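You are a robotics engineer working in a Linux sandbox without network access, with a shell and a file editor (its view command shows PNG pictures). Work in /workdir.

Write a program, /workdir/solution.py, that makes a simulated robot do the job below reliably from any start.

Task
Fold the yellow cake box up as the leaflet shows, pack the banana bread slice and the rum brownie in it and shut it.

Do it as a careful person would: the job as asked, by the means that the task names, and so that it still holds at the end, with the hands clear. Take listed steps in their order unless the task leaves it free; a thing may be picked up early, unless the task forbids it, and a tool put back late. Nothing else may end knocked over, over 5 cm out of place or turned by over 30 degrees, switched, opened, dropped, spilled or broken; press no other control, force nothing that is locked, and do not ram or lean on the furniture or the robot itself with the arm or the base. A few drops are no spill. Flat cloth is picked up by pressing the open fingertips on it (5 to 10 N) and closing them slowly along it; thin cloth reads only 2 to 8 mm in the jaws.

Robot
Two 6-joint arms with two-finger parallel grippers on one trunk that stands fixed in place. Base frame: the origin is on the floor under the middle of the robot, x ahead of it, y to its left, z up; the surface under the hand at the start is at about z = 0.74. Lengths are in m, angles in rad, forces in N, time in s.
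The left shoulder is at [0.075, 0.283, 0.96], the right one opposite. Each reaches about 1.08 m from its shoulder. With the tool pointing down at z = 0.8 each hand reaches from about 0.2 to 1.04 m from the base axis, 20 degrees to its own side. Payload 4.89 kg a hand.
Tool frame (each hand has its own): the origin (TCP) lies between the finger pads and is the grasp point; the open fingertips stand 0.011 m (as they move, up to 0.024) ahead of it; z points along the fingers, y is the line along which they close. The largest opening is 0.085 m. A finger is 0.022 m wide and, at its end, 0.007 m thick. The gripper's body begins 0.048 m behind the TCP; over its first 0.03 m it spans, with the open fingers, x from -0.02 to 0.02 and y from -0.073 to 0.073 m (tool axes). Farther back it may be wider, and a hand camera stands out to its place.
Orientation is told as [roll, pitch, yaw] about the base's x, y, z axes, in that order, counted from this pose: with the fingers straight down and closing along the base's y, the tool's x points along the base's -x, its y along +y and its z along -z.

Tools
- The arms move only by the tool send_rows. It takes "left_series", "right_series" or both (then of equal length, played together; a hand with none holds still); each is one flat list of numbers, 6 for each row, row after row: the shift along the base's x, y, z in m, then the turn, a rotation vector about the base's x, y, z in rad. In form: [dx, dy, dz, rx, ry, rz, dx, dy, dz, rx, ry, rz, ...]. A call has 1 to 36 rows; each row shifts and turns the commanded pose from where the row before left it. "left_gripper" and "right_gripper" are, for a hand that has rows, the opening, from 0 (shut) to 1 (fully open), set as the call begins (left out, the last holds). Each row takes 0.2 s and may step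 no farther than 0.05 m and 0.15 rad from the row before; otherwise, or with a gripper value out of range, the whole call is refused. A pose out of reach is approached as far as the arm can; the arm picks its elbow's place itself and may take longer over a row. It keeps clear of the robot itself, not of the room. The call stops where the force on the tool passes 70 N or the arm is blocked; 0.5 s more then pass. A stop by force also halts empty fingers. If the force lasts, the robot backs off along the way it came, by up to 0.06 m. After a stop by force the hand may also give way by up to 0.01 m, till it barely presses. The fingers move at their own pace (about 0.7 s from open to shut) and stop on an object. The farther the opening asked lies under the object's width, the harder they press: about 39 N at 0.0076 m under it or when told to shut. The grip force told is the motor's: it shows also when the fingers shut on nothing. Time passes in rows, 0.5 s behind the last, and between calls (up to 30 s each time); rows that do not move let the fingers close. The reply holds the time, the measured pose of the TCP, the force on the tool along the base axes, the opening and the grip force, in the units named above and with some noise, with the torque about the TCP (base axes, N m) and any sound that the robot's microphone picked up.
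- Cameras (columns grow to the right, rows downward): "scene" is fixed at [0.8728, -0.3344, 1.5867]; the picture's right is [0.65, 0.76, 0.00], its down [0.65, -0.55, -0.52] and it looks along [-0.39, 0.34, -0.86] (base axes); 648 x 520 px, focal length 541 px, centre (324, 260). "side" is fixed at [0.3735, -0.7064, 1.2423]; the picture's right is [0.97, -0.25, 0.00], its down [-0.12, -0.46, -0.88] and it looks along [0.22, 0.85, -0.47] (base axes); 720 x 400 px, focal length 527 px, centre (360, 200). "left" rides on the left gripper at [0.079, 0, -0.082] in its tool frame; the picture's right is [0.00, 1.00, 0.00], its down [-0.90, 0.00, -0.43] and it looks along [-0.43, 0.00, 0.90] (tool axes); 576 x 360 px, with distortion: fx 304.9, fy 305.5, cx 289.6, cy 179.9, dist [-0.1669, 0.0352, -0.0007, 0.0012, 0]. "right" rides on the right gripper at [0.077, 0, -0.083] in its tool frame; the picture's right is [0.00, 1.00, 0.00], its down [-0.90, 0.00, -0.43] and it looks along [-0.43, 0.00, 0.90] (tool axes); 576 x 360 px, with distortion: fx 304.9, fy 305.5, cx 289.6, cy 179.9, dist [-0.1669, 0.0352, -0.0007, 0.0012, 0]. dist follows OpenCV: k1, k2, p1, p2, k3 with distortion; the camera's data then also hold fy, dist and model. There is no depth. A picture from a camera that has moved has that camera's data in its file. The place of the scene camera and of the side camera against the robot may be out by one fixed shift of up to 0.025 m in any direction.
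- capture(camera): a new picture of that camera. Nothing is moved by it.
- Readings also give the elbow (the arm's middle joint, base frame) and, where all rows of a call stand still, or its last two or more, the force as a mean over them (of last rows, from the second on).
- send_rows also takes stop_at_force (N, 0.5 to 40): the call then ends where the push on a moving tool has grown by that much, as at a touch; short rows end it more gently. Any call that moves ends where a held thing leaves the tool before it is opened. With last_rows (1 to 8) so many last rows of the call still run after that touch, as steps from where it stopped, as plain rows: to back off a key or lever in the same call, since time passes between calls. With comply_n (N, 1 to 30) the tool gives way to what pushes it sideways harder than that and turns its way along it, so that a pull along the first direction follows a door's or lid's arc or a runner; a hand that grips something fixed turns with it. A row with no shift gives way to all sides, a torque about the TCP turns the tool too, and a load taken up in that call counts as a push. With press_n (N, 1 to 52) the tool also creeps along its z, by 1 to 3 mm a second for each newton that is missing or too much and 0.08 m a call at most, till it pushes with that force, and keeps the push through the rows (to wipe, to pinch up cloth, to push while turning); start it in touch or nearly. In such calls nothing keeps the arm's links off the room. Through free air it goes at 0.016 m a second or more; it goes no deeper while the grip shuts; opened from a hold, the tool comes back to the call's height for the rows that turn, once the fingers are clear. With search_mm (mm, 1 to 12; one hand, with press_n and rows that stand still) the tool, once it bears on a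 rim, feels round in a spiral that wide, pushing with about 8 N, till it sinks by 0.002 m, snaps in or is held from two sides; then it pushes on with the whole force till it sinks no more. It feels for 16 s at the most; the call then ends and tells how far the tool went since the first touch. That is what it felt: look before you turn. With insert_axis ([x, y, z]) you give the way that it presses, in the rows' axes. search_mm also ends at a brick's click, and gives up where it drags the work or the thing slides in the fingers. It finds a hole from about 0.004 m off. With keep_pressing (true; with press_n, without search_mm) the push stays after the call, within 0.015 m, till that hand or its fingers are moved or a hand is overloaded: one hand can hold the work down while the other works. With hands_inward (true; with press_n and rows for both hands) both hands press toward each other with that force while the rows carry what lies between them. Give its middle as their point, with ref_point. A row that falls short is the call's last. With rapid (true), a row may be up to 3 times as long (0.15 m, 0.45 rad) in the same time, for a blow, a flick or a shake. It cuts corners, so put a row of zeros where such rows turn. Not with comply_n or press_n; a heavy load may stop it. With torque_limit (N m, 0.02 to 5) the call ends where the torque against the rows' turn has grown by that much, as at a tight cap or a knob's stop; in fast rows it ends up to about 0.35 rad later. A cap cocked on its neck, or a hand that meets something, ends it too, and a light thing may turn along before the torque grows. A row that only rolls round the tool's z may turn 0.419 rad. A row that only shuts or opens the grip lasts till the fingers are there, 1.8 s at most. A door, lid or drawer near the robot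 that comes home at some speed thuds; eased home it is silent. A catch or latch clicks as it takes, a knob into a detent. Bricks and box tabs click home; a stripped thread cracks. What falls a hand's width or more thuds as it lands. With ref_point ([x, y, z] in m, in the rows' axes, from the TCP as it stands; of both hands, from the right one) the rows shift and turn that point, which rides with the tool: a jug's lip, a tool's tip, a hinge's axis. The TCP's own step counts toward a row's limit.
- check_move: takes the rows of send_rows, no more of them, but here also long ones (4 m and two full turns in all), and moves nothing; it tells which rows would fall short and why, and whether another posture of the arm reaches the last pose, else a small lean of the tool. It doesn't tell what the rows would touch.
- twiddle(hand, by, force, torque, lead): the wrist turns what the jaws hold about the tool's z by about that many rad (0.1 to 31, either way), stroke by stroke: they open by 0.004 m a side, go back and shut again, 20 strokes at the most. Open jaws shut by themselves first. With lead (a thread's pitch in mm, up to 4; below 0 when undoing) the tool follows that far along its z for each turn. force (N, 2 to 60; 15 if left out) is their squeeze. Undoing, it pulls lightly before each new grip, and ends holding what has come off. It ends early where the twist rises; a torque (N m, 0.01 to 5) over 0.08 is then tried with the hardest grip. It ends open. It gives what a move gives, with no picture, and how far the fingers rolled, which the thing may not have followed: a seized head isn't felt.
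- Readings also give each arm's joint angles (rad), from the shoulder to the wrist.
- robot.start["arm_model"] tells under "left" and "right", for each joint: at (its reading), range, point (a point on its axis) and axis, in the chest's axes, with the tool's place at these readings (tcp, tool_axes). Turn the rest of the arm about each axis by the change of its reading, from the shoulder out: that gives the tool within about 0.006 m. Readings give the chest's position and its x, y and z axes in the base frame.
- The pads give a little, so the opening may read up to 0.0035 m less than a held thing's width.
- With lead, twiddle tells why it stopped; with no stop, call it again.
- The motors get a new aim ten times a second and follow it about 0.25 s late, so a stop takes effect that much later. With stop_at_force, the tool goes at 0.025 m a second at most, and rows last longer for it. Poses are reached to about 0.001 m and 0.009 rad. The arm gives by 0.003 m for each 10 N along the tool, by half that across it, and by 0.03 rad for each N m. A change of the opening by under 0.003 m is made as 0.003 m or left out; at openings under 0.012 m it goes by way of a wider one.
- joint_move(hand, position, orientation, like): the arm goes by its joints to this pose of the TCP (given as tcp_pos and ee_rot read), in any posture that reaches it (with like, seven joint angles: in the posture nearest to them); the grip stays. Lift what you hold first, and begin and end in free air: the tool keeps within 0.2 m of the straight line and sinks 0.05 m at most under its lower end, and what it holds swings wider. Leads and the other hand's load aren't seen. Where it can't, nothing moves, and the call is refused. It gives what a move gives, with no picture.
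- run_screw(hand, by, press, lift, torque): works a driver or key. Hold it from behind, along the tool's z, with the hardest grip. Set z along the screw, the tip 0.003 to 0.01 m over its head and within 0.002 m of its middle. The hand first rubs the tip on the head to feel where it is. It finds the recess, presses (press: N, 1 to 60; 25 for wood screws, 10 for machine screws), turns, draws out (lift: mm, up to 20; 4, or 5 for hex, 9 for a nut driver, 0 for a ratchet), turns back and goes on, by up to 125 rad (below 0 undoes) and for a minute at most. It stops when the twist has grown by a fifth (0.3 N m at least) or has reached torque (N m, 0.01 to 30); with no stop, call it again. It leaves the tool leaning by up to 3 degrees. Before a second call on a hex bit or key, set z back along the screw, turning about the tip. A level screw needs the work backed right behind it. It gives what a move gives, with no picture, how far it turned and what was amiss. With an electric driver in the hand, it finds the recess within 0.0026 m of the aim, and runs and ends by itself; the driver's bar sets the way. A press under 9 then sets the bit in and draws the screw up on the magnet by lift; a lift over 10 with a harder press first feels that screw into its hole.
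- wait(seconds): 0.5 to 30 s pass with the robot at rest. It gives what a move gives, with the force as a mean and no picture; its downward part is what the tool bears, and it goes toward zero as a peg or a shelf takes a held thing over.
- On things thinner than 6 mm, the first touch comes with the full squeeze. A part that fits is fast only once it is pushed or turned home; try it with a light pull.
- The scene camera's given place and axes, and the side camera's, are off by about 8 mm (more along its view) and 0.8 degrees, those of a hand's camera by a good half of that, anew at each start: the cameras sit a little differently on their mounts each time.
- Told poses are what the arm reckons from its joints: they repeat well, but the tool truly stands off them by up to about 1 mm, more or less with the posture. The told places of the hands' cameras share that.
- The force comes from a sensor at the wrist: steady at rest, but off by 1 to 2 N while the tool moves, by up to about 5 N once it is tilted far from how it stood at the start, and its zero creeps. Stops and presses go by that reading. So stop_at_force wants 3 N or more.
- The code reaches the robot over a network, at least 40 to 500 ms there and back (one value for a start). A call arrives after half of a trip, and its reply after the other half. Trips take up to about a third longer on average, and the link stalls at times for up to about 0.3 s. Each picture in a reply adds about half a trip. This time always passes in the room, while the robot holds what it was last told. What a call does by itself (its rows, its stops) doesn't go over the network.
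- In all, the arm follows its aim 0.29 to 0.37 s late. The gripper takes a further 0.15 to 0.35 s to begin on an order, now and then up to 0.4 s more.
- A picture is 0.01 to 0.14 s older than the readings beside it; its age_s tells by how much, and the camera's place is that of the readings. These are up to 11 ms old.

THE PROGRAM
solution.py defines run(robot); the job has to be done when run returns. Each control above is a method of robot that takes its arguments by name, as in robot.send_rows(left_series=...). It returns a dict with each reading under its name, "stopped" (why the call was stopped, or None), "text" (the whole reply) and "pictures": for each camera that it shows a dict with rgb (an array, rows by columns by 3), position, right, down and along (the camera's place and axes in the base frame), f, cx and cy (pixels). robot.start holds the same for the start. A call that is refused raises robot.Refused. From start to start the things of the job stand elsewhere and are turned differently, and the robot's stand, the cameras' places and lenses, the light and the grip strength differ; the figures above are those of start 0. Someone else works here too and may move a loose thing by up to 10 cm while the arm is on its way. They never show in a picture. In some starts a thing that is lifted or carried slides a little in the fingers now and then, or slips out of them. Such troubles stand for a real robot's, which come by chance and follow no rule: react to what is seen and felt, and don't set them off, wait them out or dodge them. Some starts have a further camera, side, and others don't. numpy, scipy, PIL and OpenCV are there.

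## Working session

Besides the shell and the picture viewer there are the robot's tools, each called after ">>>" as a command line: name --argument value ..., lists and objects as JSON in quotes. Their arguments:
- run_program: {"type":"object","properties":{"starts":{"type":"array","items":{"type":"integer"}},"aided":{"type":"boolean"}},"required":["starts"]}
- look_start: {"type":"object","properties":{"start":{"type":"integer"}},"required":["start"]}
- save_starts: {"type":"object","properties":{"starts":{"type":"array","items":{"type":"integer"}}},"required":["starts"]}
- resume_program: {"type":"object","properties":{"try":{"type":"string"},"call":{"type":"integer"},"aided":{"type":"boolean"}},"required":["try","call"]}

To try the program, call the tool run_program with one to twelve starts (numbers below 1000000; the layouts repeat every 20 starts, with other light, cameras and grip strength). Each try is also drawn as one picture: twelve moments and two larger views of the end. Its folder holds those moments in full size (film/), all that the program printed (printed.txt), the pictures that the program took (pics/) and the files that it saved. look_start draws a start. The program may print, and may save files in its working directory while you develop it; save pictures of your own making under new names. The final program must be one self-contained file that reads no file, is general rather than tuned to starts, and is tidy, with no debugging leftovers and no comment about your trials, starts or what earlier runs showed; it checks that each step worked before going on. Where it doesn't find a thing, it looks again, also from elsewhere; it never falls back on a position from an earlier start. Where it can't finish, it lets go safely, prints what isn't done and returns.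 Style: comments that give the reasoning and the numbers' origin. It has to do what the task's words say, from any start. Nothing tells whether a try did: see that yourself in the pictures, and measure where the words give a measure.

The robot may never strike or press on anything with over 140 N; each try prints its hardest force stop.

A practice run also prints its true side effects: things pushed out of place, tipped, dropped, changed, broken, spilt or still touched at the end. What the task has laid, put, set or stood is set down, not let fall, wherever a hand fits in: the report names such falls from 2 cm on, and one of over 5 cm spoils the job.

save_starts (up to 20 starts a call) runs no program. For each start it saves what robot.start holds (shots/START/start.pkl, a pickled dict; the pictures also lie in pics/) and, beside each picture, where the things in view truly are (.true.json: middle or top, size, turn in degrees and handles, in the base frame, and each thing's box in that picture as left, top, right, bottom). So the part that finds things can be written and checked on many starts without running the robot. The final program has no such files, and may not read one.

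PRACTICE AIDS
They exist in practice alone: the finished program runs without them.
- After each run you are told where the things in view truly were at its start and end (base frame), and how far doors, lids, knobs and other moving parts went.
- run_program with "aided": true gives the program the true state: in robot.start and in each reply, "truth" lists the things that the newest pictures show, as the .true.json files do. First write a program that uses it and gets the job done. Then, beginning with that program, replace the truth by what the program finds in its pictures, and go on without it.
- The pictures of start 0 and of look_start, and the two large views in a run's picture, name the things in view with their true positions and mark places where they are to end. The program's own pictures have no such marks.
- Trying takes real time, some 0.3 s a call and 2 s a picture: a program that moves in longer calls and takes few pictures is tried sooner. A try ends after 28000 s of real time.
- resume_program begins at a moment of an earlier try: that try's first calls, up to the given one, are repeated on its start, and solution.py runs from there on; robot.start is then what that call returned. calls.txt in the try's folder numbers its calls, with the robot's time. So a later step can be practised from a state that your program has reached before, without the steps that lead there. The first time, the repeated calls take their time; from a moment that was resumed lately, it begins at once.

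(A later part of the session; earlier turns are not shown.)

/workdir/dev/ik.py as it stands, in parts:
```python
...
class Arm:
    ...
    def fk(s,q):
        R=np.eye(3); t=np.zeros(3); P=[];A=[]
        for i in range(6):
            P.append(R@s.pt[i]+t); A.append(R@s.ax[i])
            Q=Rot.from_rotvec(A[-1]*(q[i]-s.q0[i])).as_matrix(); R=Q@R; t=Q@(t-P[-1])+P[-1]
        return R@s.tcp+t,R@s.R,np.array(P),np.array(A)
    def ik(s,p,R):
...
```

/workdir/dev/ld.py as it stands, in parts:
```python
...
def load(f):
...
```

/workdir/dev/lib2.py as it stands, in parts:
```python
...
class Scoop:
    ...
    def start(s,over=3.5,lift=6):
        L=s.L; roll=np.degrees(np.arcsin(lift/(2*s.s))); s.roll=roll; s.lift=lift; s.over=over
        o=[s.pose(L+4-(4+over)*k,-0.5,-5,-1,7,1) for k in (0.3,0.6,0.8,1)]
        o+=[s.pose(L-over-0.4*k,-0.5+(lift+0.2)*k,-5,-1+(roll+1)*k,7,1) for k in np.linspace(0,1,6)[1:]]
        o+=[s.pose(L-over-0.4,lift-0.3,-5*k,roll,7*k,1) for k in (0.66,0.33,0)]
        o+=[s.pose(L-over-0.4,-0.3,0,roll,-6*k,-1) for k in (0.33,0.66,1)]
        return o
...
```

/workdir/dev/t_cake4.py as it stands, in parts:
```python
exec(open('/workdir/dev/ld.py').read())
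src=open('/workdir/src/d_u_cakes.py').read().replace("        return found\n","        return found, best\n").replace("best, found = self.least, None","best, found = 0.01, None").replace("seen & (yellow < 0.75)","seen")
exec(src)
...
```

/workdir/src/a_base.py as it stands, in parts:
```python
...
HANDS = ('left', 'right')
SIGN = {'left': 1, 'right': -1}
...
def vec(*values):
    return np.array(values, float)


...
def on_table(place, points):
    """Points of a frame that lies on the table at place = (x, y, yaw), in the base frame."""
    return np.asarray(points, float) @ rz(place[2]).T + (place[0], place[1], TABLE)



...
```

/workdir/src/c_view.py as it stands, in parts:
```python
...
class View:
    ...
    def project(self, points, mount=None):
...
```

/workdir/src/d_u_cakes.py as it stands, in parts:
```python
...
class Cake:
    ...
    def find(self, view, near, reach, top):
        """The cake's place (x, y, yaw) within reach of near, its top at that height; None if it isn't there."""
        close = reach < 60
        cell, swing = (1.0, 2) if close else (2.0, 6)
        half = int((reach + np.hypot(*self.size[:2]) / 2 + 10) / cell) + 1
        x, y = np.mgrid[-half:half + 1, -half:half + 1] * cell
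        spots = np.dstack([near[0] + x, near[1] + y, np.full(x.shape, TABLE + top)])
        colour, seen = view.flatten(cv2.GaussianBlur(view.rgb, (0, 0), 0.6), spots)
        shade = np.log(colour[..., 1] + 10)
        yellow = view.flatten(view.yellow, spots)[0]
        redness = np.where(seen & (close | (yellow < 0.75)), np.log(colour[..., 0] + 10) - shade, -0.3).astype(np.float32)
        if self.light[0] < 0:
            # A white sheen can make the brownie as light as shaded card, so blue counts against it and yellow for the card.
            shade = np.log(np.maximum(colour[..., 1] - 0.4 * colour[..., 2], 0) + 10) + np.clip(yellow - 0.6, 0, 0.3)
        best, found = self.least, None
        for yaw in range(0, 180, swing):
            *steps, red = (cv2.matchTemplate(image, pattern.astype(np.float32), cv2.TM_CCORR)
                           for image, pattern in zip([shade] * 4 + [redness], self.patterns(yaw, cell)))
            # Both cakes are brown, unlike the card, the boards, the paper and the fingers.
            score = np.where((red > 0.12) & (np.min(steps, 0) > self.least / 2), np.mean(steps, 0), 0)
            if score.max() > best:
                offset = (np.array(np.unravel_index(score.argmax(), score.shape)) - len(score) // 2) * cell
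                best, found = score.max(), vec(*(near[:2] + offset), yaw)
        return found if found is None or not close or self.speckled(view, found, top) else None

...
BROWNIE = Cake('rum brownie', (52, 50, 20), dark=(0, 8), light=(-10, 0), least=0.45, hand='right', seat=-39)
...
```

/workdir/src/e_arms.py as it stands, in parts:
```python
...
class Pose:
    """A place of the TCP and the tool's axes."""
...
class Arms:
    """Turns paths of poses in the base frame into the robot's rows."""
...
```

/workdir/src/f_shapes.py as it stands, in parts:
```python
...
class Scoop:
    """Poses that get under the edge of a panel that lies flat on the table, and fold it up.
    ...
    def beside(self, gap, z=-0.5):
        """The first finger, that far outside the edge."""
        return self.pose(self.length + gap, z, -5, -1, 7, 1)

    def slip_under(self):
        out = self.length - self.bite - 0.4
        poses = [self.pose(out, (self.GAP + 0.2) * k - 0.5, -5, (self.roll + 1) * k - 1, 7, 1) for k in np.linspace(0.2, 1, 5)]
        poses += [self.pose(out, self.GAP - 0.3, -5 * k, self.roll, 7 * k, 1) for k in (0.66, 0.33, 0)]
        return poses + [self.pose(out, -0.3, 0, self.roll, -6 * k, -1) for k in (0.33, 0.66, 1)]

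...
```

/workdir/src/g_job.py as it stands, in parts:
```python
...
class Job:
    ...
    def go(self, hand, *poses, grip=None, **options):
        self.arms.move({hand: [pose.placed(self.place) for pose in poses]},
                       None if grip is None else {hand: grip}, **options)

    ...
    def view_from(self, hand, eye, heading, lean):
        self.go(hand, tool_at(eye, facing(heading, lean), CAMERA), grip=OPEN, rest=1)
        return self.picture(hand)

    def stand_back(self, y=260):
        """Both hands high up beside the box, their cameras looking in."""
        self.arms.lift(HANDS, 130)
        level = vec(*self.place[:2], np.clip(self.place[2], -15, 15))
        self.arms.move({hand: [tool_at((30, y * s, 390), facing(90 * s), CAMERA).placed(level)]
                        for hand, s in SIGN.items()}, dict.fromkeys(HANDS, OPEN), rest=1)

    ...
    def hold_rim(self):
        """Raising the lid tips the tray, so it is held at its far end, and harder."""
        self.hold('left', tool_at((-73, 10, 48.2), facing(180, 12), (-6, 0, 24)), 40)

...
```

>>> run_program --starts '[4,5,6,8]' --aided true

```text
start 4: the program ran to its end; ended at 740 s after 328 calls; force stops 0; side effects: none; picture: runs/057_start4/film.png
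truly, at the start (base frame, m): yellow cake box middle [0.399, -0.069, 0.741], turned -64.0 degrees; banana bread slice middle [0.388, 0.195, 0.757], turned -36.0 degrees; yellow cake box inside top [0.4, -0.068, 0.743], turned -64.0 degrees; rum brownie middle [0.489, -0.308, 0.758], turned 148.0 degrees; white cake board middle [0.489, -0.308, 0.744], turned 144.0 degrees; yellow cake box left lid wing middle [0.523, 0.102, 0.741], turned to 0.0 degrees (shut 90.0, open 0.0); bar towel middle [0.869, -0.448, 0.765], its own corners [[0.811, -0.455, 0.742], [0.844, -0.559, 0.749], [0.925, -0.469, 0.763], [0.784, -0.352, 0.741]], 19% lying open; yellow cake box lid middle [0.564, 0.012, 0.741], turned to 0.0 degrees (shut 90.0, open 0.0); yellow cake box lid flap middle [0.639, 0.049, 0.741], turned to 0.0 degrees (shut 90.0, open 0.0); yellow cake box left back ear middle [0.435, 0.07, 0.741], turned to 0.0 degrees (shut 90.0, open 0.0); yellow cake box back wall middle [0.484, -0.027, 0.741], turned to -0.0 degrees (shut 90.0, open 0.0); green cake board middle [0.388, 0.195, 0.744], turned -32.0 degrees; yellow cake box right lid wing middle [0.61, -0.076, 0.741], turned to 0.0 degrees (shut 90.0, open 0.0); yellow cake box left side middle [0.351, 0.029, 0.741], turned to 0.0 degrees (shut 90.0, open 0.0); box leaflet middle [0.84, -0.109, 0.873], turned -88.0 degrees; yellow cake box right back ear middle [0.531, -0.125, 0.741], turned to 0.0 degrees (shut 90.0, open 0.0)
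truly, at the end (base frame, m): yellow cake box middle [0.422, -0.074, 0.741], turned -99.0 degrees; banana bread slice middle [0.427, -0.05, 0.752], turned -9.0 degrees; yellow cake box inside top [0.424, -0.075, 0.743], turned -99.0 degrees; rum brownie middle [0.418, -0.112, 0.753], turned -99.0 degrees; yellow cake box right lid wing middle [0.414, -0.154, 0.77], turned to 96.3 degrees (shut 90.0, open 0.0); yellow cake box left lid wing middle [0.438, 0.005, 0.77], turned to 94.7 degrees (shut 90.0, open 0.0); yellow cake box right side middle [0.409, -0.16, 0.764], turned to 89.7 degrees (shut 90.0, open 0.0); yellow cake box left side middle [0.435, 0.011, 0.764], turned to 89.6 degrees (shut 90.0, open 0.0); yellow cake box right back ear middle [0.481, -0.145, 0.764], turned to 89.4 degrees (shut 90.0, open 0.0); yellow cake box left back ear middle [0.499, -0.024, 0.764], turned to 89.4 degrees (shut 90.0, open 0.0); white cake board middle [0.49, -0.308, 0.744], turned 144.0 degrees; yellow cake box lid middle [0.429, -0.076, 0.787], turned to 92.7 degrees (shut 90.0, open 0.0); yellow cake box right front ear middle [0.346, -0.122, 0.764], turned to 89.6 degrees (shut 90.0, open 0.0); yellow cake box left front ear middle [0.363, -0.007, 0.764], turned to 89.6 degrees (shut 90.0, open 0.0); green cake board middle [0.388, 0.195, 0.744], turned -32.0 degrees; yellow cake box wall top middle [0.354, -0.064, 0.786], turned to 92.1 degrees (shut 90.0, open 0.0)
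truly, parts that move: yellow cake box left lid wing turns from 90 (shut) to 0 (open) degrees: 0 at the start, 0 to 160.3 on the way, 94.7 at the end; yellow cake box lid turns from 90 (shut) to 0 (open) degrees: 0 at the start, 0 to 92.7 on the way, 92.7 at the end; yellow cake box lid flap turns from 90 (shut) to 0 (open) degrees: 0 at the start, 0 to 94.7 on the way, 86.8 at the end; yellow cake box left back ear turns from 90 (shut) to 0 (open) degrees: 0 at the start, -8.9 to 160.1 on the way, 89.4 at the end; yellow cake box back wall turns from 90 (shut) to 0 (open) degrees: -0 at the start, -0 to 90.7 on the way, 87.2 at the end; yellow cake box right lid wing turns from 90 (shut) to 0 (open) degrees: 0 at the start, 0 to 162.9 on the way, 96.3 at the end; yellow cake box left side turns from 90 (shut) to 0 (open) degrees: 0 at the start, 0 to 138.7 on the way, 89.6 at the end; yellow cake box right back ear turns from 90 (shut) to 0 (open) degrees: 0 at the start, -13.8 to 157.7 on the way, 89.4 at the end
328 calls BW=86 FW=89 IW=87 LBE=89 LF=87 LFE=90 LLW=95 LS=89 Ld=93 RBE=89 RFE=90 RLW=96 RS=89 WT=92

start 5: the program ran to its end; ended at 935 s after 383 calls; force stops 0; side effects: cake brownie broken; picture: runs/057_start5/film.png
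truly, at the start (base frame, m): yellow cake box middle [0.41, 0.037, 0.741], turned -99.0 degrees; banana bread slice middle [0.447, 0.265, 0.757], turned -47.0 degrees; yellow cake box inside top [0.412, 0.037, 0.743], turned -99.0 degrees; rum brownie middle [0.48, -0.285, 0.758], turned -76.0 degrees; yellow cake box right lid wing middle [0.578, -0.091, 0.741], turned to 0.0 degrees (shut 90.0, open 0.0); white cake board middle [0.48, -0.285, 0.744], turned -80.0 degrees; box leaflet middle [0.818, -0.071, 0.873], turned -99.0 degrees; yellow cake box right back ear middle [0.485, -0.086, 0.741], turned to 0.0 degrees (shut 90.0, open 0.0); yellow cake box lid flap middle [0.674, -0.007, 0.741], turned to 0.0 degrees (shut 90.0, open 0.0); yellow cake box lid middle [0.591, 0.007, 0.741], turned to 0.0 degrees (shut 90.0, open 0.0); yellow cake box back wall middle [0.503, 0.022, 0.741], turned to -0.0 degrees (shut 90.0, open 0.0); green pop stick middle [0.698, 0.71, 0.8], turned -90.0 degrees; yellow cake box right side middle [0.392, -0.071, 0.741], turned to 0.0 degrees (shut 90.0, open 0.0); bar towel middle [0.872, -0.397, 0.765], its own corners [[0.812, -0.406, 0.742], [0.845, -0.51, 0.749], [0.919, -0.415, 0.753], [0.799, -0.294, 0.741]], 18% lying open; green cake board middle [0.447, 0.265, 0.744], turned -43.0 degrees; red pop stick middle [0.698, 0.755, 0.8], turned -90.0 degrees
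truly, at the end (base frame, m): yellow cake box middle [0.412, 0.016, 0.741], turned -99.0 degrees; banana bread slice middle [0.416, 0.04, 0.752], turned -9.0 degrees; yellow cake box inside top [0.414, 0.016, 0.743], turned -99.0 degrees; rum brownie middle [0.409, -0.016, 0.751], turned -99.0 degrees; yellow cake box left lid wing middle [0.429, 0.094, 0.77], turned to 98.0 degrees (shut 90.0, open 0.0); yellow cake box right lid wing middle [0.404, -0.064, 0.77], turned to 97.5 degrees (shut 90.0, open 0.0); yellow cake box left side middle [0.426, 0.102, 0.764], turned to 89.2 degrees (shut 90.0, open 0.0); yellow cake box right side middle [0.399, -0.07, 0.764], turned to 90.1 degrees (shut 90.0, open 0.0); yellow cake box left back ear middle [0.49, 0.065, 0.764], turned to 89.3 degrees (shut 90.0, open 0.0); yellow cake box right back ear middle [0.47, -0.055, 0.764], turned to 89.4 degrees (shut 90.0, open 0.0); green cake board middle [0.447, 0.265, 0.744], turned -43.0 degrees; yellow cake box lid middle [0.419, 0.015, 0.787], turned to 92.6 degrees (shut 90.0, open 0.0); yellow cake box left front ear middle [0.354, 0.084, 0.764], turned to 89.6 degrees (shut 90.0, open 0.0); yellow cake box right front ear middle [0.336, -0.03, 0.764], turned to 89.6 degrees (shut 90.0, open 0.0); white cake board middle [0.48, -0.285, 0.744], turned -80.0 degrees; yellow cake box wall top middle [0.345, 0.027, 0.787], turned to 88.5 degrees (shut 90.0, open 0.0)
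truly, parts that move: yellow cake box right lid wing turns from 90 (shut) to 0 (open) degrees: 0 at the start, 0 to 164.4 on the way, 97.5 at the end; yellow cake box right back ear turns from 90 (shut) to 0 (open) degrees: 0 at the start, -9 to 158.6 on the way, 89.4 at the end; yellow cake box lid flap turns from 90 (shut) to 0 (open) degrees: 0 at the start, 0 to 95 on the way, 86.8 at the end; yellow cake box lid turns from 90 (shut) to 0 (open) degrees: 0 at the start, 0 to 92.6 on the way, 92.6 at the end; yellow cake box back wall turns from 90 (shut) to 0 (open) degrees: -0 at the start, -0.1 to 86.4 on the way, 86.4 at the end; yellow cake box right side turns from 90 (shut) to 0 (open) degrees: 0 at the start, 0 to 138.7 on the way, 90.1 at the end; yellow cake box left back ear turns from 90 (shut) to 0 (open) degrees: 0 at the start, -12.9 to 155.6 on the way, 89.3 at the end; yellow cake box left side turns from 90 (shut) to 0 (open) degrees: 0 at the start, 0 to 140.6 on the way, 89.2 at the end
pack the rum brownie: not yet done
pack the rum brownie: the rum brownie has slipped out
pack the rum brownie: not yet done
383 calls BW=86 FW=89 IW=90 LBE=89 LF=87 LFE=90 LLW=98 LS=88 Ld=93 RBE=89 RFE=90 RLW=98 RS=90 WT=89

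start 6: the program crashed; ended at 359 s after 156 calls; force stops 1, the hardest at 124 N; side effects: none; picture: runs/057_start6/film.png
truly, at the start (base frame, m): yellow cake box middle [0.455, -0.012, 0.741], turned -60.0 degrees; banana bread slice middle [0.548, 0.301, 0.757], turned 134.0 degrees; yellow cake box inside top [0.457, -0.012, 0.743], turned -60.0 degrees; rum brownie middle [0.548, -0.329, 0.758], turned -129.0 degrees; green cake board middle [0.548, 0.301, 0.744], turned 138.0 degrees; yellow cake box left lid wing middle [0.565, 0.167, 0.741], turned to 0.0 degrees (shut 90.0, open 0.0); white cake board middle [0.548, -0.329, 0.744], turned -133.0 degrees; yellow cake box left back ear middle [0.481, 0.129, 0.741], turned to 0.0 degrees (shut 90.0, open 0.0); yellow cake box lid flap middle [0.686, 0.123, 0.741], turned to 0.0 degrees (shut 90.0, open 0.0); yellow cake box lid middle [0.613, 0.081, 0.741], turned to -0.0 degrees (shut 90.0, open 0.0); yellow cake box right side middle [0.511, -0.107, 0.741], turned to 0.0 degrees (shut 90.0, open 0.0); yellow cake box right front ear middle [0.427, -0.156, 0.741], turned to -0.0 degrees (shut 90.0, open 0.0); yellow cake box back wall middle [0.537, 0.035, 0.741], turned to -0.0 degrees (shut 90.0, open 0.0); yellow cake box right back ear middle [0.591, -0.059, 0.741], turned to 0.0 degrees (shut 90.0, open 0.0); yellow cake box left side middle [0.4, 0.082, 0.741], turned to 0.0 degrees (shut 90.0, open 0.0); yellow cake box right lid wing middle [0.666, -0.003, 0.741], turned to 0.0 degrees (shut 90.0, open 0.0)
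truly, at the end (base frame, m): yellow cake box middle [0.492, -0.026, 0.742], turned -72.0 degrees; banana bread slice middle [0.548, 0.301, 0.757], turned 134.0 degrees; yellow cake box inside top [0.493, -0.026, 0.743], turned -72.0 degrees; rum brownie middle [0.548, -0.329, 0.758], turned -129.0 degrees; yellow cake box wall top middle [0.427, -0.048, 0.786], turned to 90.7 degrees (shut 90.0, open 0.0); yellow cake box front wall middle [0.424, -0.049, 0.764], turned to 89.4 degrees (shut 90.0, open 0.0); yellow cake box inner wall middle [0.43, -0.047, 0.764], turned to 88.4 degrees (shut 90.0, open 0.0); yellow cake box left front ear middle [0.408, 0.007, 0.764], turned to 89.6 degrees (shut 90.0, open 0.0); yellow cake box lid flap middle [0.746, 0.059, 0.742], turned to 0.0 degrees (shut 90.0, open 0.0); yellow cake box right front ear middle [0.445, -0.103, 0.764], turned to 89.6 degrees (shut 90.0, open 0.0); box leaflet middle [0.917, 0.027, 0.873], turned -82.0 degrees; yellow cake box left side middle [0.464, 0.056, 0.764], turned to 89.5 degrees (shut 90.0, open 0.0); yellow cake box right side middle [0.519, -0.108, 0.764], turned to 89.5 degrees (shut 90.0, open 0.0); yellow cake box lid middle [0.666, 0.032, 0.742], turned to 0.0 degrees (shut 90.0, open 0.0); yellow cake box right lid wing middle [0.7, -0.061, 0.742], turned to 0.1 degrees (shut 90.0, open 0.0); yellow cake box left back ear middle [0.534, 0.053, 0.764], turned to 96.1 degrees (shut 90.0, open 0.0)
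truly, parts that move: yellow cake box left lid wing turns from 90 (shut) to 0 (open) degrees: 0 at the start, 0 to 0 on the way, 0 at the end; yellow cake box left back ear turns from 90 (shut) to 0 (open) degrees: 0 at the start, -6.7 to 161 on the way, 96.1 at the end; yellow cake box lid flap turns from 90 (shut) to 0 (open) degrees: 0 at the start, 0 to 0 on the way, 0 at the end; yellow cake box lid turns from 90 (shut) to 0 (open) degrees: -0 at the start, -0 to 0.1 on the way, 0 at the end; yellow cake box right side turns from 90 (shut) to 0 (open) degrees: 0 at the start, 0 to 141.5 on the way, 89.5 at the end; yellow cake box right front ear turns from 90 (shut) to 0 (open) degrees: -0 at the start, -14.8 to 151.5 on the way, 89.6 at the end; yellow cake box back wall turns from 90 (shut) to 0 (open) degrees: -0 at the start, -0.1 to 0.2 on the way, -0 at the end; yellow cake box right back ear turns from 90 (shut) to 0 (open) degrees: 0 at the start, -14.7 to 156.6 on the way, 93.2 at the end
 the force on the tool passed its limit at 124 N (the readings are from after the stop) (hand on the other arm); the commanded pose is now the measured one
Not done: stopped in row 1 (left hand): the arm was blocked (hand on the other arm); the commanded pose is now the measured one
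156 calls FW=89 IW=89 LBE=96 LFE=89 LS=90 RBE=94 RFE=90 RS=90 WT=91
Traceback (most recent call last):
  File "solution.py", line 1136, in run
    job.ensure(*step)
    ~~~~~~~~~~^^^^^^^
  File "solution.py", line 796, in ensure
    self.locate()
    ~~~~~~~~~~~^^
  File "solution.py", line 768, in locate
    self.stand_back(y)
    ~~~~~~~~~~~~~~~^^^
  File "solution.py", line 755, in stand_back
    self.arms.lift(HANDS, 130)
    ~~~~~~~~~~~~~~^^^^^^^^^^^^
  File "solution.py", line 588, in lift
    self.move({hand: [self.pose(hand).up(max(TABLE + height - self.pose(hand).at[2], 15))] for hand in hands},
    ~~~~~~~~~^^^^^^^^^^^^^^^^^^^^^^^^^^^^^^^^^^^^^^^^^^^^^^^^^^^^^^^^^^^^^^^^^^^^^^^^^^^^^^^^^^^^^^^^^^^^^^^^^
  File "solution.py", line 552, in move
    done = self.send({hand: poses[:36] for hand, poses in rows.items()}, orders)
  File "solution.py", line 571, in send
    raise Failed(stopped)
<run_path>.Failed: stopped in row 1 (left hand): the arm was blocked (hand on the other arm); the commanded pose is now the measured one

During handling of the above exception, another exception occurred:

Traceback (most recent call last):
  File "solution.py", line 1192, in run
    try: _run(spy)
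         ~~~~^^^^^
  File "solution.py", line 1139, in run
    job.arms.lift(HANDS, 150)
    ~~~~~~~~~~~~~^^^^^^^^^^^^
  File "solution.py", line 588, in lift
    self.move({hand: [self.pose(hand).up(max(TABLE + height - self.pose(hand).at[2], 15))] for hand in hands},
    ~~~~~~~~~^^^^^^^^^^^^^^^^^^^^^^^^^^^^^^^^^^^^^^^^^^^^^^^^^^^^^^^^^^^^^^^^^^^^^^^^^^^^^^^^^^^^^^^^^^^^^^^^^
  File "solution.py", line 552, in move
    done = self.send({hand: poses[:36] for hand, poses in rows.items()}, orders)
  File "solution.py", line 567, in send
    raise Failed(f'the {hand} hand could not reach its place')
<run_path>.Failed: the left hand could not reach its place

start 8: the program ran to its end; ended at 774 s after 377 calls; force stops 0; side effects: cake brownie broken; picture: runs/057_start8/film.png
truly, at the start (base frame, m): yellow cake box middle [0.412, 0.011, 0.741], turned -96.0 degrees; banana bread slice middle [0.355, 0.377, 0.757], turned 21.0 degrees; yellow cake box inside top [0.414, 0.011, 0.743], turned -96.0 degrees; rum brownie middle [0.411, -0.217, 0.758], turned -28.0 degrees; yellow cake box right lid wing middle [0.587, -0.107, 0.741], turned to 0.0 degrees (shut 90.0, open 0.0); yellow cake box right back ear middle [0.494, -0.107, 0.741], turned to 0.0 degrees (shut 90.0, open 0.0); yellow cake box lid middle [0.595, -0.009, 0.741], turned to 0.0 degrees (shut 90.0, open 0.0); yellow cake box back wall middle [0.506, 0.001, 0.741], turned to -0.0 degrees (shut 90.0, open 0.0); yellow cake box right side middle [0.401, -0.098, 0.741], turned to 0.0 degrees (shut 90.0, open 0.0); white cake board middle [0.411, -0.217, 0.744], turned -32.0 degrees; yellow cake box lid flap middle [0.679, -0.018, 0.741], turned to 0.0 degrees (shut 90.0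, open 0.0); yellow cake box left back ear middle [0.517, 0.109, 0.741], turned to 0.0 degrees (shut 90.0, open 0.0); yellow cake box left side middle [0.424, 0.119, 0.741], turned to 0.0 degrees (shut 90.0, open 0.0); yellow cake box left lid wing middle [0.608, 0.089, 0.741], turned to 0.0 degrees (shut 90.0, open 0.0); green cake board middle [0.355, 0.377, 0.744], turned 25.0 degrees; yellow cake box left front ear middle [0.328, 0.13, 0.741], turned to -0.0 degrees (shut 90.0, open 0.0)
truly, at the end (base frame, m): yellow cake box middle [0.427, 0.039, 0.741], turned -98.0 degrees; banana bread slice middle [0.429, 0.061, 0.752], turned -7.0 degrees; yellow cake box inside top [0.429, 0.039, 0.743], turned -98.0 degrees; rum brownie middle [0.421, -0.013, 0.75], turned 83.0 degrees; yellow cake box wall top middle [0.36, 0.048, 0.787], turned to 89.2 degrees (shut 90.0, open 0.0); yellow cake box left lid wing middle [0.55, 0.103, 0.844], turned to 99.0 degrees (shut 90.0, open 0.0); yellow cake box lid middle [0.554, 0.022, 0.836], turned to 23.8 degrees (shut 90.0, open 0.0); yellow cake box inner wall middle [0.363, 0.048, 0.764], turned to 89.9 degrees (shut 90.0, open 0.0); yellow cake box lid flap middle [0.57, 0.02, 0.914], turned to 44.0 degrees (shut 90.0, open 0.0); yellow cake box left side middle [0.439, 0.125, 0.764], turned to 89.3 degrees (shut 90.0, open 0.0); yellow cake box front wall middle [0.356, 0.049, 0.764], turned to 89.3 degrees (shut 90.0, open 0.0); yellow cake box left back ear middle [0.502, 0.091, 0.764], turned to 92.3 degrees (shut 90.0, open 0.0); yellow cake box left front ear middle [0.367, 0.106, 0.764], turned to 89.6 degrees (shut 90.0, open 0.0); yellow cake box right lid wing middle [0.528, -0.055, 0.844], turned to 97.0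 degrees (shut 90.0, open 0.0); yellow cake box back wall middle [0.514, 0.028, 0.758], turned to 45.2 degrees (shut 90.0, open 0.0); yellow cake box right front ear middle [0.352, -0.01, 0.764], turned to 89.6 degrees (shut 90.0, open 0.0)
truly, parts that move: yellow cake box right lid wing turns from 90 (shut) to 0 (open) degrees: 0 at the start, 0 to 162.1 on the way, 97 at the end; yellow cake box right back ear turns from 90 (shut) to 0 (open) degrees: 0 at the start, -9.7 to 157 on the way, 86.5 at the end; yellow cake box lid turns from 90 (shut) to 0 (open) degrees: 0 at the start, 0 to 47.9 on the way, 23.8 at the end; yellow cake box back wall turns from 90 (shut) to 0 (open) degrees: -0 at the start, -0.2 to 90.6 on the way, 45.2 at the end; yellow cake box right side turns from 90 (shut) to 0 (open) degrees: 0 at the start, 0 to 139.1 on the way, 89.2 at the end; yellow cake box lid flap turns from 90 (shut) to 0 (open) degrees: 0 at the start, 0 to 88.2 on the way, 44 at the end; yellow cake box left back ear turns from 90 (shut) to 0 (open) degrees: 0 at the start, -13.7 to 154.9 on the way, 92.3 at the end; yellow cake box left side turns from 90 (shut) to 0 (open) degrees: 0 at the start, 0 to 141 on the way, 89.3 at the end
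pack the rum brownie: not yet done
pack the rum brownie: the rum brownie has slipped out
pack the rum brownie: not yet done
pack the rum brownie: not yet done
pack the rum brownie: the rum brownie has slipped out
pack the rum brownie: not yet done
Not done: pack the rum brownie
377 calls BW=46 FW=89 IW=90 LBE=93 LF=44 LFE=90 LLW=99 LS=89 Ld=24 RBE=86 RFE=90 RLW=97 RS=89 WT=89
```

```bash
cd /workdir; tail -12 runs/057_start6/log.txt | cut -c1-175; for s in 5 8; do echo; grep -E "pack" runs/057_start$s/log.txt | grep -vE "CAP left| l\(" | cut -c1-105 | grep -vE "pack:[0-9]+ CAP|look_down_on:" | sed -n '1,26p'; done
```

```text
[145] locate/stand_back/lift:588 l(-67 52 109.1) F(0 0 -1) w0/28 r(-69 -5 106.0) F(-1 -0 -1) w25/0 | FW=89 WT=91 box=[-0. -3.  0.],-0,0
[146] locate/stand_back:757 l(40 180 297.4) F(0 1 -0) w85/0 r(20 -183 296.5) F(-0 0 -1) w85/0 | box=[-0. -3.  0.],-0,0
[147] locate:769 CAP left place=[489.4 -24.3  18.1] | box=[-0. -3.  0.],-0,0
[148] locate:769 CAP right place=[489.4 -24.3  18.1] | box=[-0. -3.  0.],-0,0
[149] fold_back/hold_rim/hold:829 l(-80 11 56.6) F(1 0 1) w0/30 | 
[150] fold_back/hold_rim/hold:830 l(-79 10 46.1) F(-0 1 2) w0/28 | 
[151] fold_back/hold_rim/hold/press:578 l(-78 10 45.1) F(-2 8 32) w0/28 | FW=91 box=[ 1. -3.  0.],-0,0
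[152] fold_back/look_again/view_from:750 r(41 -94 225.3) F(-1 -0 0) w85/0 | box=[ 1. -3.  0.],-0,0
[153] fold_back/look_again/view_from:751 CAP right place=[489.3 -25.7  18.1] | box=[ 1. -3.  0.],-0,0
[154] fold_back/get_under:871 r(304 -29 28.1) F(3 -0 -11) w30/0 STOP stopped in row 16 (left hand): the force on the tool passed its limit at 124 N (the readings are from afte
[155] locate/stand_back/lift:588 l(-78 10 45.9) F(-0 -1 3) w0/28 r(304 -29 28.5) F(-1 -0 -1) w30/0 STOP stopped in row 1 (left hand): the arm was blocked (hand on the other ar
[156] lift:588 l(-78 10 53.4) F(0 1 -0) w0/31 r(304 -29 52.4) F(-1 -0 -1) w30/0 | 

[267] pack/find_cake/view_from:750 r(21 -310 231.1) F(-1 -0 1) w85/0 | 
[268] pack/find_cake/view_from:751 CAP right place=[409.3   9.9  -9. ] | 
[271] pack/find_cake/look_down_on/view_from:750 r(113 -234 119.9) F(-2 -0 0) w85/0 | 
[272] pack/find_cake/look_down_on/view_from:751 CAP right place=[409.3   9.9  -9. ] | 
[273] pack:1078 r(117 -281 39.4) F(-1 0 0) w64/0 | 
[275] pack:1082 r(117 -281 7.4) F(-1 0 6) w64/2 | 
[276] pack:1084 r(117 -281 14.3) F(-1 1 -1) w64/0 | 
[277] pack:1085 r(116 -282 10.9) F(-1 0 0) w46/2 | 
[279] pack:1091 r(117 -280 57.9) F(-1 0 -1) w46/1 | 
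[281] pack:1091 r(2 -39 57.6) F(-1 -0 -0) w46/1 | 
[283] pack:1094 r(1 -39 15.3) F(-0 0 0) w46/1 | 
[284] pack:1095 r(1 -39 5.8) F(-1 0 0) w46/2 | 
[285] pack:1096 r(2 -39 6.7) F(-1 0 1) w56/0 | 
[286] pack:1097 r(2 -39 78.1) F(-1 1 0) w56/0 | 
[293] packed/look_down_on/view_from:750 r(-0 13 119.6) F(-1 0 0) w85/0 | 
[294] packed/look_down_on/view_from:751 CAP right place=[409.3  10.3  -9.1] | 
[295] pack/find_cake/view_from:750 r(20 -310 230.4) F(-1 1 -0) w85/0 | 
[296] pack/find_cake/view_from:751 CAP right place=[409.3  10.3  -9.1] | 
[299] pack/find_cake/look_down_on/view_from:750 r(3 11 119.6) F(-1 0 1) w85/0 | 
[300] pack/find_cake/look_down_on/view_from:751 CAP right place=[409.3  10.3  -9.1] | 
[301] pack/find_cake/lift:588 r(2 12 209.0) F(-1 0 -1) w85/0 | 
[302] pack/find_cake:1073 r(30 -322 296.1) F(-0 1 0) w85/0 | 
[306] pack/find_cake/view_from:750 r(-20 -91 230.8) F(-1 0 -0) w85/0 | 
[307] pack/find_cake/view_from:751 CAP right place=[409.3  10.3  -9.1] | 
[310] pack/find_cake/look_down_on/view_from:750 r(3 4 119.8) F(-1 -0 0) w85/0 | 
[311] pack/find_cake/look_down_on/view_from:751 CAP right place=[409.3  10.3  -9.1] | 

[258] pack/find_cake/view_from:750 r(20 -310 230.7) F(-0 -1 0) w85/0 | 
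[259] pack/find_cake/view_from:751 CAP right place=[431.6  32.7  -5.2] | 
[262] pack/find_cake/look_down_on/view_from:750 r(4 -204 120.4) F(-0 -2 1) w85/0 | 
[263] pack/find_cake/look_down_on/view_from:751 CAP right place=[431.6  32.7  -5.2] | 
[264] pack:1078 r(3 -253 37.7) F(-1 -0 0) w64/0 | 
[266] pack:1082 r(3 -253 7.7) F(-1 -0 6) w64/1 | 
[267] pack:1084 r(3 -253 15.3) F(-0 -0 -0) w64/0 | 
[268] pack:1085 r(3 -253 10.8) F(-1 -0 0) w46/1 | 
[270] pack:1091 r(3 -253 57.8) F(-0 -0 -1) w46/1 | 
[272] pack:1091 r(2 -39 58.2) F(-0 -1 -0) w46/2 | 
[274] pack:1094 r(1 -39 14.7) F(-1 -1 0) w46/1 | 
[275] pack:1095 r(1 -39 5.8) F(-1 -1 0) w46/1 | 
[276] pack:1096 r(1 -39 7.6) F(-1 -0 1) w56/0 | 
[277] pack:1097 r(1 -39 76.9) F(-0 -0 -0) w56/0 | 
[284] packed/look_down_on/view_from:750 r(0 12 120.2) F(-0 -1 1) w85/0 | box=[-1.  2. -0.],0,0
[285] packed/look_down_on/view_from:751 CAP right place=[431.7  31.   -5.2] | box=[-1.  2. -0.],0,0
[286] pack/find_cake/view_from:750 r(20 -310 230.7) F(0 -0 0) w85/0 | box=[-1.  2. -0.],0,0
[287] pack/find_cake/view_from:751 CAP right place=[431.7  31.   -5.2] | box=[-1.  2. -0.],0,0
[290] pack/find_cake/look_down_on/view_from:750 r(2 12 120.4) F(-0 -2 1) w85/0 | box=[-1.  2. -0.],0,0
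[291] pack/find_cake/look_down_on/view_from:751 CAP right place=[431.7  31.   -5.2] | box=[-1.  2. -0.],0
[292] pack:1078 r(4 -60 43.9) F(1 -3 12) w65/5 | RS=91 box=[-1.  2. -0.],0,0
[294] pack:1082 r(1 -60 11.1) F(-6 1 16) w66/7 | RS=89 box=[-15.   4.  -0.],-2,0
[295] pack:1084 r(3 -61 15.8) F(-0 -0 2) w64/0 | RBE=86 box=[-13.  -0.  -0.],-2,0
[296] pack:1085 r(3 -60 13.9) F(-2 -0 9) w47/2 | box=[-9. -1. -0.],-2,0
[298] pack:1091 r(2 -61 56.9) F(-0 -0 -1) w46/0 | box=[-9. -1. -0.],-2,0
[306] packed/look_down_on/view_from:750 r(1 12 120.7) F(0 -1 1) w85/0 | box=[-1.  2. -0.],-0,0
```

```bash
cd /workdir; python3 - <<'E'
exec(open('/workdir/dev/ld.py').read())
src=open('/workdir/src/d_u_cakes.py').read().replace("        return found if","        print('   best',round(best,2),found)\n        return found if"); exec(src)
ims=[]
for r,n in ((5,294),(8,285),(8,291)):
    d=load(f'runs/057_start{r}/p{n}.pkl'); t=[t for t in d['truth'] if t['name']==BROWNIE.name][0]
    print(r,n,t['centre'],t['yaw'],BROWNIE.find(d['view'],on_table(d['place'],(0,-39,0)),55,23)); ims.append(d['pic']['rgb'][:,:,::-1])
    if n==285:
        v=d['view']; q=v.project(vec(*t['centre'])*1000+[(0,0,10),(0,-22,10),(0,-30,10),(0,30,10),(32,0,10)]).astype(int)
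        for u,w in q: print(d['pic']['rgb'][w-1:w+2,u-1:u+2].mean((0,1)),round(float(v.yellow[w,u]),2))
cv2.imwrite('v.png',cv2.resize(np.hstack(ims),None,fx=.85,fy=.85))
E
ls runs/057_start6/film | tail -3
```

```text
   best 0.46 [410.1 -70.2  32. ]
5 294 [0.405, -0.028, 0.753] -99.0 None
   best 0.48 [429.2 -30.8  62. ]
8 285 [0.429, -0.008, 0.753] 85.0 [429.2 -30.8  62. ]
[53.8 32.9 18.9] 0.34
[64.7 43.1 24.4] 0.37
[22.1  6.3  0.7] 0.34
[80.6 59.2  7.2] 0.93
[139.1 104.4  24.2] 0.84
   best 0.5 [429.2 -30.8  64. ]
8 291 [0.429, -0.008, 0.753] 85.0 [429.2 -30.8  64. ]
09_265s.png
10_314s.png
11_359s.png
```

View /workdir/v.png

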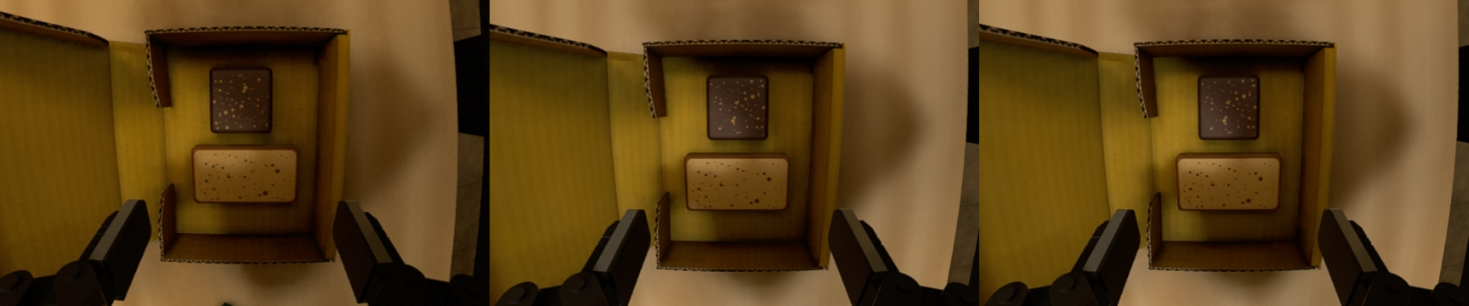

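```bash
cd /workdir; cat dev/ik.py | head -40; python3 - <<'E'
import cv2,glob,numpy as np
a=cv2.imread(sorted(glob.glob('runs/057_start6/film/*'))[-1]); print(a.shape, glob.glob('runs/057_start6/film/*')[:3])
cv2.imwrite('v.png',a)
E
```

```text
import numpy as np, pickle
from scipy.spatial.transform import Rotation as Rot
S=pickle.load(open('/workdir/shots/7/start.pkl','rb'))
class Arm:
    def __init__(s,h):
        m=S['arm_model'][h]; k=[0,1,3,4,5,6]
        s.q0=np.array(m['at'])[k]; s.rg=np.array(m['range'])[k]; s.pt=np.array(m['point'])[k]*1000+[0,0,960]; s.ax=np.array(m['axis'])[k]
        s.ax/=np.linalg.norm(s.ax,axis=1)[:,None]
        s.tcp=np.array(m['tcp'])*1000+[0,0,960]; s.R=Rot.from_matrix(np.array(m['tool_axes']).T).as_matrix(); s.q=s.q0.copy()
    def fk(s,q):
        R=np.eye(3); t=np.zeros(3); P=[];A=[]
        for i in range(6):
            P.append(R@s.pt[i]+t); A.append(R@s.ax[i])
            Q=Rot.from_rotvec(A[-1]*(q[i]-s.q0[i])).as_matrix(); R=Q@R; t=Q@(t-P[-1])+P[-1]
        return R@s.tcp+t,R@s.R,np.array(P),np.array(A)
    def ik(s,p,R):
        q=s.q.copy()
        for it in range(60):
            t,Q,P,A=s.fk(q); e=np.r_[p-t,200*Rot.from_matrix(R@Q.T).as_rotvec()]
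            if np.linalg.norm(e)<0.05: break
            J=np.r_[np.cross(A,t-P).T,200*A.T]; d=np.linalg.solve(J.T@J+4*np.eye(6),J.T@e)
            q=np.clip(q+d/max(1,np.abs(d).max()/0.3),s.rg[:,0],s.rg[:,1])
        s.q=q; return q,np.linalg.norm(e)
(400, 640, 3) ['runs/057_start6/film/04_90s.png', 'runs/057_start6/film/07_180s.png', 'runs/057_start6/film/06_144s.png']
```

View /workdir/v.png

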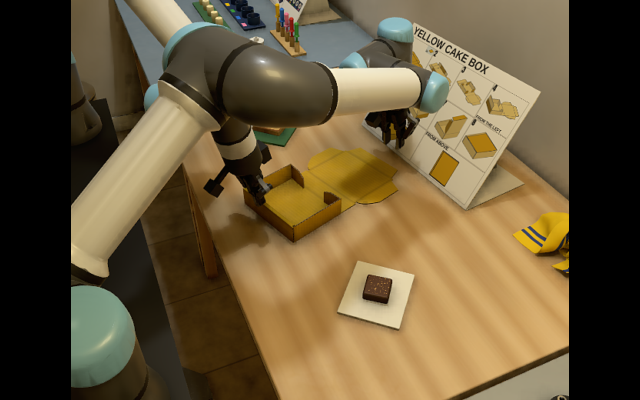

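```bash
cd /workdir; cat > dev/dry.py <<'E'
# dry run of the steps with a fake robot: clearance between the arms (capsules), reach
exec(open('/workdir/dev/ld.py').read()); exec(open('/workdir/dev/ik.py').read())
def caps(arm):
    t,R,P,A=arm.fk(arm.q); u=lambda v:v/np.linalg.norm(v)
    y=u(P[4]-P[3]); up=u(P[2]-P[1]+131*y); fo=u(P[3]-P[2]); z=u(P[5]-P[4]); T=R[:,2]
    return [(P[1]-100*y,P[1]+20*y,60),(P[1],P[1]+400*up,50),(P[2]+20*y,P[2]+140*y,57),(P[2],P[2]+130*fo,52),(P[2],P[3],39),(P[3]-20*y,P[3]+120*y,41),
            (P[4]-10*z,P[4]+110*z,41),(P[5]-20*T,P[5]+90*T,41),(P[5]+90*T,t-90*T,42),(t-65*T-35*R[:,1],t-65*T+35*R[:,1],22),(t+R@(78,-20,-92),t+R@(78,20,-92),20),(t-50*T,t+10*T,13)]
NAMES='shoulder upper elbow cone fore w1 w2 w3 grip knuckle cam finger'.split()
K=np.linspace(0,1,14)[:,None]
def gap(a,b):
    pa=np.array([p+K*(q-p) for p,q,r in a]); pb=np.array([p+K*(q-p) for p,q,r in b])
    D=np.linalg.norm(pa[:,None,:,None]-pb[None,:,None],axis=-1).min((2,3))-np.add.outer([c[2] for c in a],[c[2] for c in b])
    i,j=np.unravel_index(D.argmin(),D.shape); return D[i,j],'L'+NAMES[i]+'-R'+NAMES[j]
class Dry(Arms):
    def __init__(s):
        s.A={h:Arm(h) for h in HANDS}; s.aim={h:Pose(s.A[h].tcp,s.A[h].R) for h in HANDS}; s.clicks=0; s.reset()
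    def reset(s): s.worst=(999,''); s.miss=(0,''); s.lim=(9,'')
    def pose(s,h): return s.aim[h]
    def force(s,h): return np.zeros(3)
    def wait(s,t): pass
    def press(s,*a): pass
    def move(s,paths,grips=None,step=40,swing=8,rest=0,**k): Arms.move(s,paths,None,45,14,0)
    def send(s,rows,orders):
        import traceback; w='/'.join(f.name for f in traceback.extract_stack() if f.name not in('go','move','send','<module>','trial','<lambda>'))[-26:]
        n=len(next(iter(rows.values()))); last={h:s.aim[h] for h in rows}
        for i in range(n):
            if i<n-1 and all(np.linalg.norm(rows[h][i].at-last[h].at)<20 and np.abs(rows[h][i].axes-last[h].axes).max()<.12 for h in rows): continue
            for h in rows:
                p=last[h]=s.aim[h]=rows[h][i]; q,e=s.A[h].ik(p.at,p.axes); s.miss=max(s.miss,(round(e),h[0]+w))
                s.lim=min(s.lim,(round(float(np.minimum(q-s.A[h].rg[:,0],s.A[h].rg[:,1]-q).min()),2),h[0]+w))
            g,what=gap(caps(s.A['left']),caps(s.A['right'])); s.worst=min(s.worst,(round(g),what+' '+w))
        return 36
class DryJob(Job):
    def __init__(s,place): s.arms=Dry(); s.place=vec(*place); s.angles={}
    def picture(s,h): return None
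    def make_room(s,*a): pass
    def look_again(s,hand,*a): s.view_from(hand,(40,190*SIGN[hand],300),90*SIGN[hand],12)
    def get_under(s,hand,sc): s.go(hand,sc.beside(4,110),sc.beside(4,0),*sc.slip_under())
def trial(place,name,*args):
    j=DryJob(place); j.stand_back(); j.arms.reset(); getattr(j,name)(*args); j.stand_back(); return j.arms
STEPS=[('fold_side','right'),('fold_side','left'),('fold_ears','left'),('fold_ears','right'),('raise_front',),('roll_front',),('fold_back',),('fold_flap',),('fold_wing','right'),('fold_wing','left'),('raise_lid',),('shut_lid',)]
E
cat > dev/t_dry.py <<'E'
exec(open('/workdir/dev/dry.py').read())
a=Arm('left'); print(np.diff(a.pt,axis=0).round(0).tolist(), a.rg.round(1).tolist())
for p in ((489,-26,18),(423,-32,16),(495,1,-1),(514,-7,2),(422,-74,-9),(412,16,-9)):
    print(p,trial(p,'fold_back').worst)
for st in STEPS:
    t=trial((489,-26,18),*st); print(st,t.worst,t.miss[0],t.lim[0])
E
time python3 dev/t_dry.py
```

```text
[[-30.0, -135.0, 0.0], [52.0, 123.0, 424.0], [379.0, -85.0, -52.0], [-28.0, -124.0, 0.0], [98.0, -22.0, -100.0]] [[-3.0, 3.0], [-1.7, 2.0], [0.0, 2.9], [-1.2, 4.8], [-3.0, 3.0], [-3.1, 3.1]]
(489, -26, 18) (31, 'Lw3-Rw2 fold_back')
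(423, -32, 16) (33, 'Lgrip-Rcam fold_back')
(495, 1, -1) (33, 'Lgrip-Rcam fold_back')
(514, -7, 2) (33, 'Lgrip-Rcam fold_back')
(422, -74, -9) (33, 'Lgrip-Rcam fold_back')
(412, 16, -9) (33, 'Lgrip-Rcam fold_back')
('fold_side', 'right') (29, 'Lgrip-Rgrip fold_side') 0 0.72
('fold_side', 'left') (29, 'Lgrip-Rgrip fold_side') 0 0.48
('fold_ears', 'left') (29, 'Lgrip-Rgrip fold_ears') 0 0.63
('fold_ears', 'right') (29, 'Lgrip-Rgrip fold_ears') 0 0.56
('raise_front',) (50, 'Lknuckle-Rfinger raise_front') 0 0.31
('roll_front',) (3, 'Lfinger-Rgrip roll_front') 0 0.21
('fold_back',) (31, 'Lw3-Rw2 fold_back') 0 0.56
('fold_flap',) (21, 'Lgrip-Rcam stand_back/lift') 0 0.68
('fold_wing', 'right') (36, 'Lgrip-Rgrip fold_wing') 0 1.02
('fold_wing', 'left') (36, 'Lgrip-Rgrip fold_wing') 0 0.89
('raise_lid',) (-7, 'Lw3-Rcam raise_lid') 0 0.56
('shut_lid',) (47, 'Lgrip-Rgrip shut_lid') 0 0.47
real	0m2.756s
user	0m2.893s
sys	0m0.020s
```

```bash
cd /workdir; python3 - <<'E'
s=open('dev/dry.py').read()
s=s.replace("z=u(P[5]-P[4]); T=R[:,2]","T=R[:,2]; W=P[5]-100*T; z=u(W-P[4])")
s=s.replace("(P[5]-20*T,P[5]+90*T,41),(P[5]+90*T,t-90*T,42)","(W-20*T,W+80*T,41),(P[5],t-90*T,40)")
open('dev/dry.py','w').write(s)
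E
cat >> dev/t_dry.py <<'E'
j=DryJob((489.3,-25.7,18.1)); j.stand_back(); j.hold_rim(); j.look_again('right'); sc=Scoop((71.7,-30),0,214.8,30); j.go('right',sc.beside(4,110),sc.beside(4,28))
L,R=caps(j.arms.A['left']),caps(j.arms.A['right']); print(gap(L,R), np.linalg.norm(j.arms.A['left'].tcp-j.arms.A['left'].pt[5]))
for n in (1,2,3,4): print(NAMES[n],R[n][0],R[n][1])
for n in (4,5,6,7): print('L',NAMES[n],L[n][0],L[n][1])
E
python3 dev/t_dry.py | tail -n +2 | sed -n '1,6p;12,30p'
```

```text
(489, -26, 18) (-3, 'Lw2-Rw2 fold_back')
(423, -32, 16) (3, 'Lw2-Rw2 fold_back')
(495, 1, -1) (15, 'Lw2-Rcam fold_back')
(514, -7, 2) (15, 'Lw2-Rcam fold_back')
(422, -74, -9) (15, 'Lw2-Rcam fold_back')
(412, 16, -9) (14, 'Lw2-Rcam fold_back')
('roll_front',) (8, 'Lfinger-Rknuckle roll_front') 0 0.21
('fold_back',) (-3, 'Lw2-Rw2 fold_back') 0 0.56
('fold_flap',) (24, 'Lgrip-Rcam stand_back/lift') 0 0.68
('fold_wing', 'right') (56, 'Lgrip-Rgrip fold_wing') 0 1.02
('fold_wing', 'left') (56, 'Lgrip-Rgrip fold_wing') 0 0.89
('raise_lid',) (-7, 'Lw3-Rcam raise_lid') 0 0.56
('shut_lid',) (55, 'Lgrip-Rcam stand_back/lift') 0 0.47
(np.float64(37.30202850912269), 'Lw3-Relbow') 142.00003521126322
upper [   4.  -293.8  960. ] [ 319.5 -153.9 1162.2]
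elbow [ 384.3 -246.6 1174.8] [ 335.6 -136.9 1174.8]
cone [ 392.4 -264.8 1174.8] [ 502.3 -216.1 1125.3]
fore [ 392.4 -264.8 1174.8] [ 723.7 -117.8 1025.5]
L fore [ 195.7  278.  1336.9] [ 375.9  102.6 1036.3]
L w1 [ 389.9  116.9 1036.3] [ 292.2   16.6 1036.3]
L w2 [ 280.2   18.5 1035.3] [ 365.8  -64.8 1047.1]
L w3 [ 354.7  -59.2 1065.7] [374.5 -52.7 967.9]
```

```bash
cd /workdir; python3 - <<'E'
import pickle,numpy as np
for k in range(20):
    S=pickle.load(open(f'shots/{k}/start.pkl','rb')); m=S['arm_model']
    print(k,S['chest position'],np.round(S['chest axes'][0],2),np.round(m['right']['point'][0],3),np.round(m['left']['point'][0],3),end=' |' if k%2==0 else '\n')
E
```

```text
0 [0.0, 0.0001, 0.9599] [1. 0. 0.] [ 0.06 -0.42  0.  ] [0.06 0.42 0.  ] |1 [-0.0001, -0.0002, 0.9603] [1. 0. 0.] [ 0.06 -0.42  0.  ] [0.06 0.42 0.  ]
2 [-0.0001, 0.0001, 0.96] [1. 0. 0.] [ 0.06 -0.42  0.  ] [0.06 0.42 0.  ] |3 [-0.0, -0.0002, 0.96] [1. 0. 0.] [ 0.06 -0.42  0.  ] [0.06 0.42 0.  ]
4 [-0.0001, 0.0, 0.9601] [1. 0. 0.] [ 0.06 -0.42  0.  ] [0.06 0.42 0.  ] |5 [0.0001, 0.0001, 0.96] [1. 0. 0.] [ 0.06 -0.42  0.  ] [0.06 0.42 0.  ]
6 [-0.0001, 0.0001, 0.9603] [1. 0. 0.] [ 0.06 -0.42  0.  ] [0.06 0.42 0.  ] |7 [0.0, -0.0001, 0.9601] [1. 0. 0.] [ 0.06 -0.42  0.  ] [0.06 0.42 0.  ]
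8 [-0.0001, 0.0, 0.96] [1. 0. 0.] [ 0.06 -0.42  0.  ] [0.06 0.42 0.  ] |9 [0.0, 0.0, 0.96] [1. 0. 0.] [ 0.06 -0.42  0.  ] [0.06 0.42 0.  ]
10 [0.0002, 0.0001, 0.9599] [1. 0. 0.] [ 0.06 -0.42  0.  ] [0.06 0.42 0.  ] |11 [-0.0002, 0.0001, 0.96] [1. 0. 0.] [ 0.06 -0.42  0.  ] [0.06 0.42 0.  ]
12 [0.0, 0.0001, 0.96] [1. 0. 0.] [ 0.06 -0.42  0.  ] [0.06 0.42 0.  ] |13 [0.0, -0.0, 0.9598] [1. 0. 0.] [ 0.06 -0.42  0.  ] [0.06 0.42 0.  ]
14 [-0.0003, -0.0001, 0.9602] [1. 0. 0.] [ 0.06 -0.42  0.  ] [0.06 0.42 0.  ] |15 [-0.0001, 0.0, 0.9601] [1. 0. 0.] [ 0.06 -0.42  0.  ] [0.06 0.42 0.  ]
16 [0.0001, 0.0, 0.9601] [1. 0. 0.] [ 0.06 -0.42  0.  ] [0.06 0.42 0.  ] |17 [0.0001, 0.0, 0.9601] [1. 0. 0.] [ 0.06 -0.42  0.  ] [0.06 0.42 0.  ]
18 [0.0, -0.0, 0.9602] [1. 0. 0.] [ 0.06 -0.42  0.  ] [0.06 0.42 0.  ] |19 [0.0, 0.0002, 0.9599] [1. 0. 0.] [ 0.06 -0.42  0.  ] [0.06 0.42 0.  ]
```

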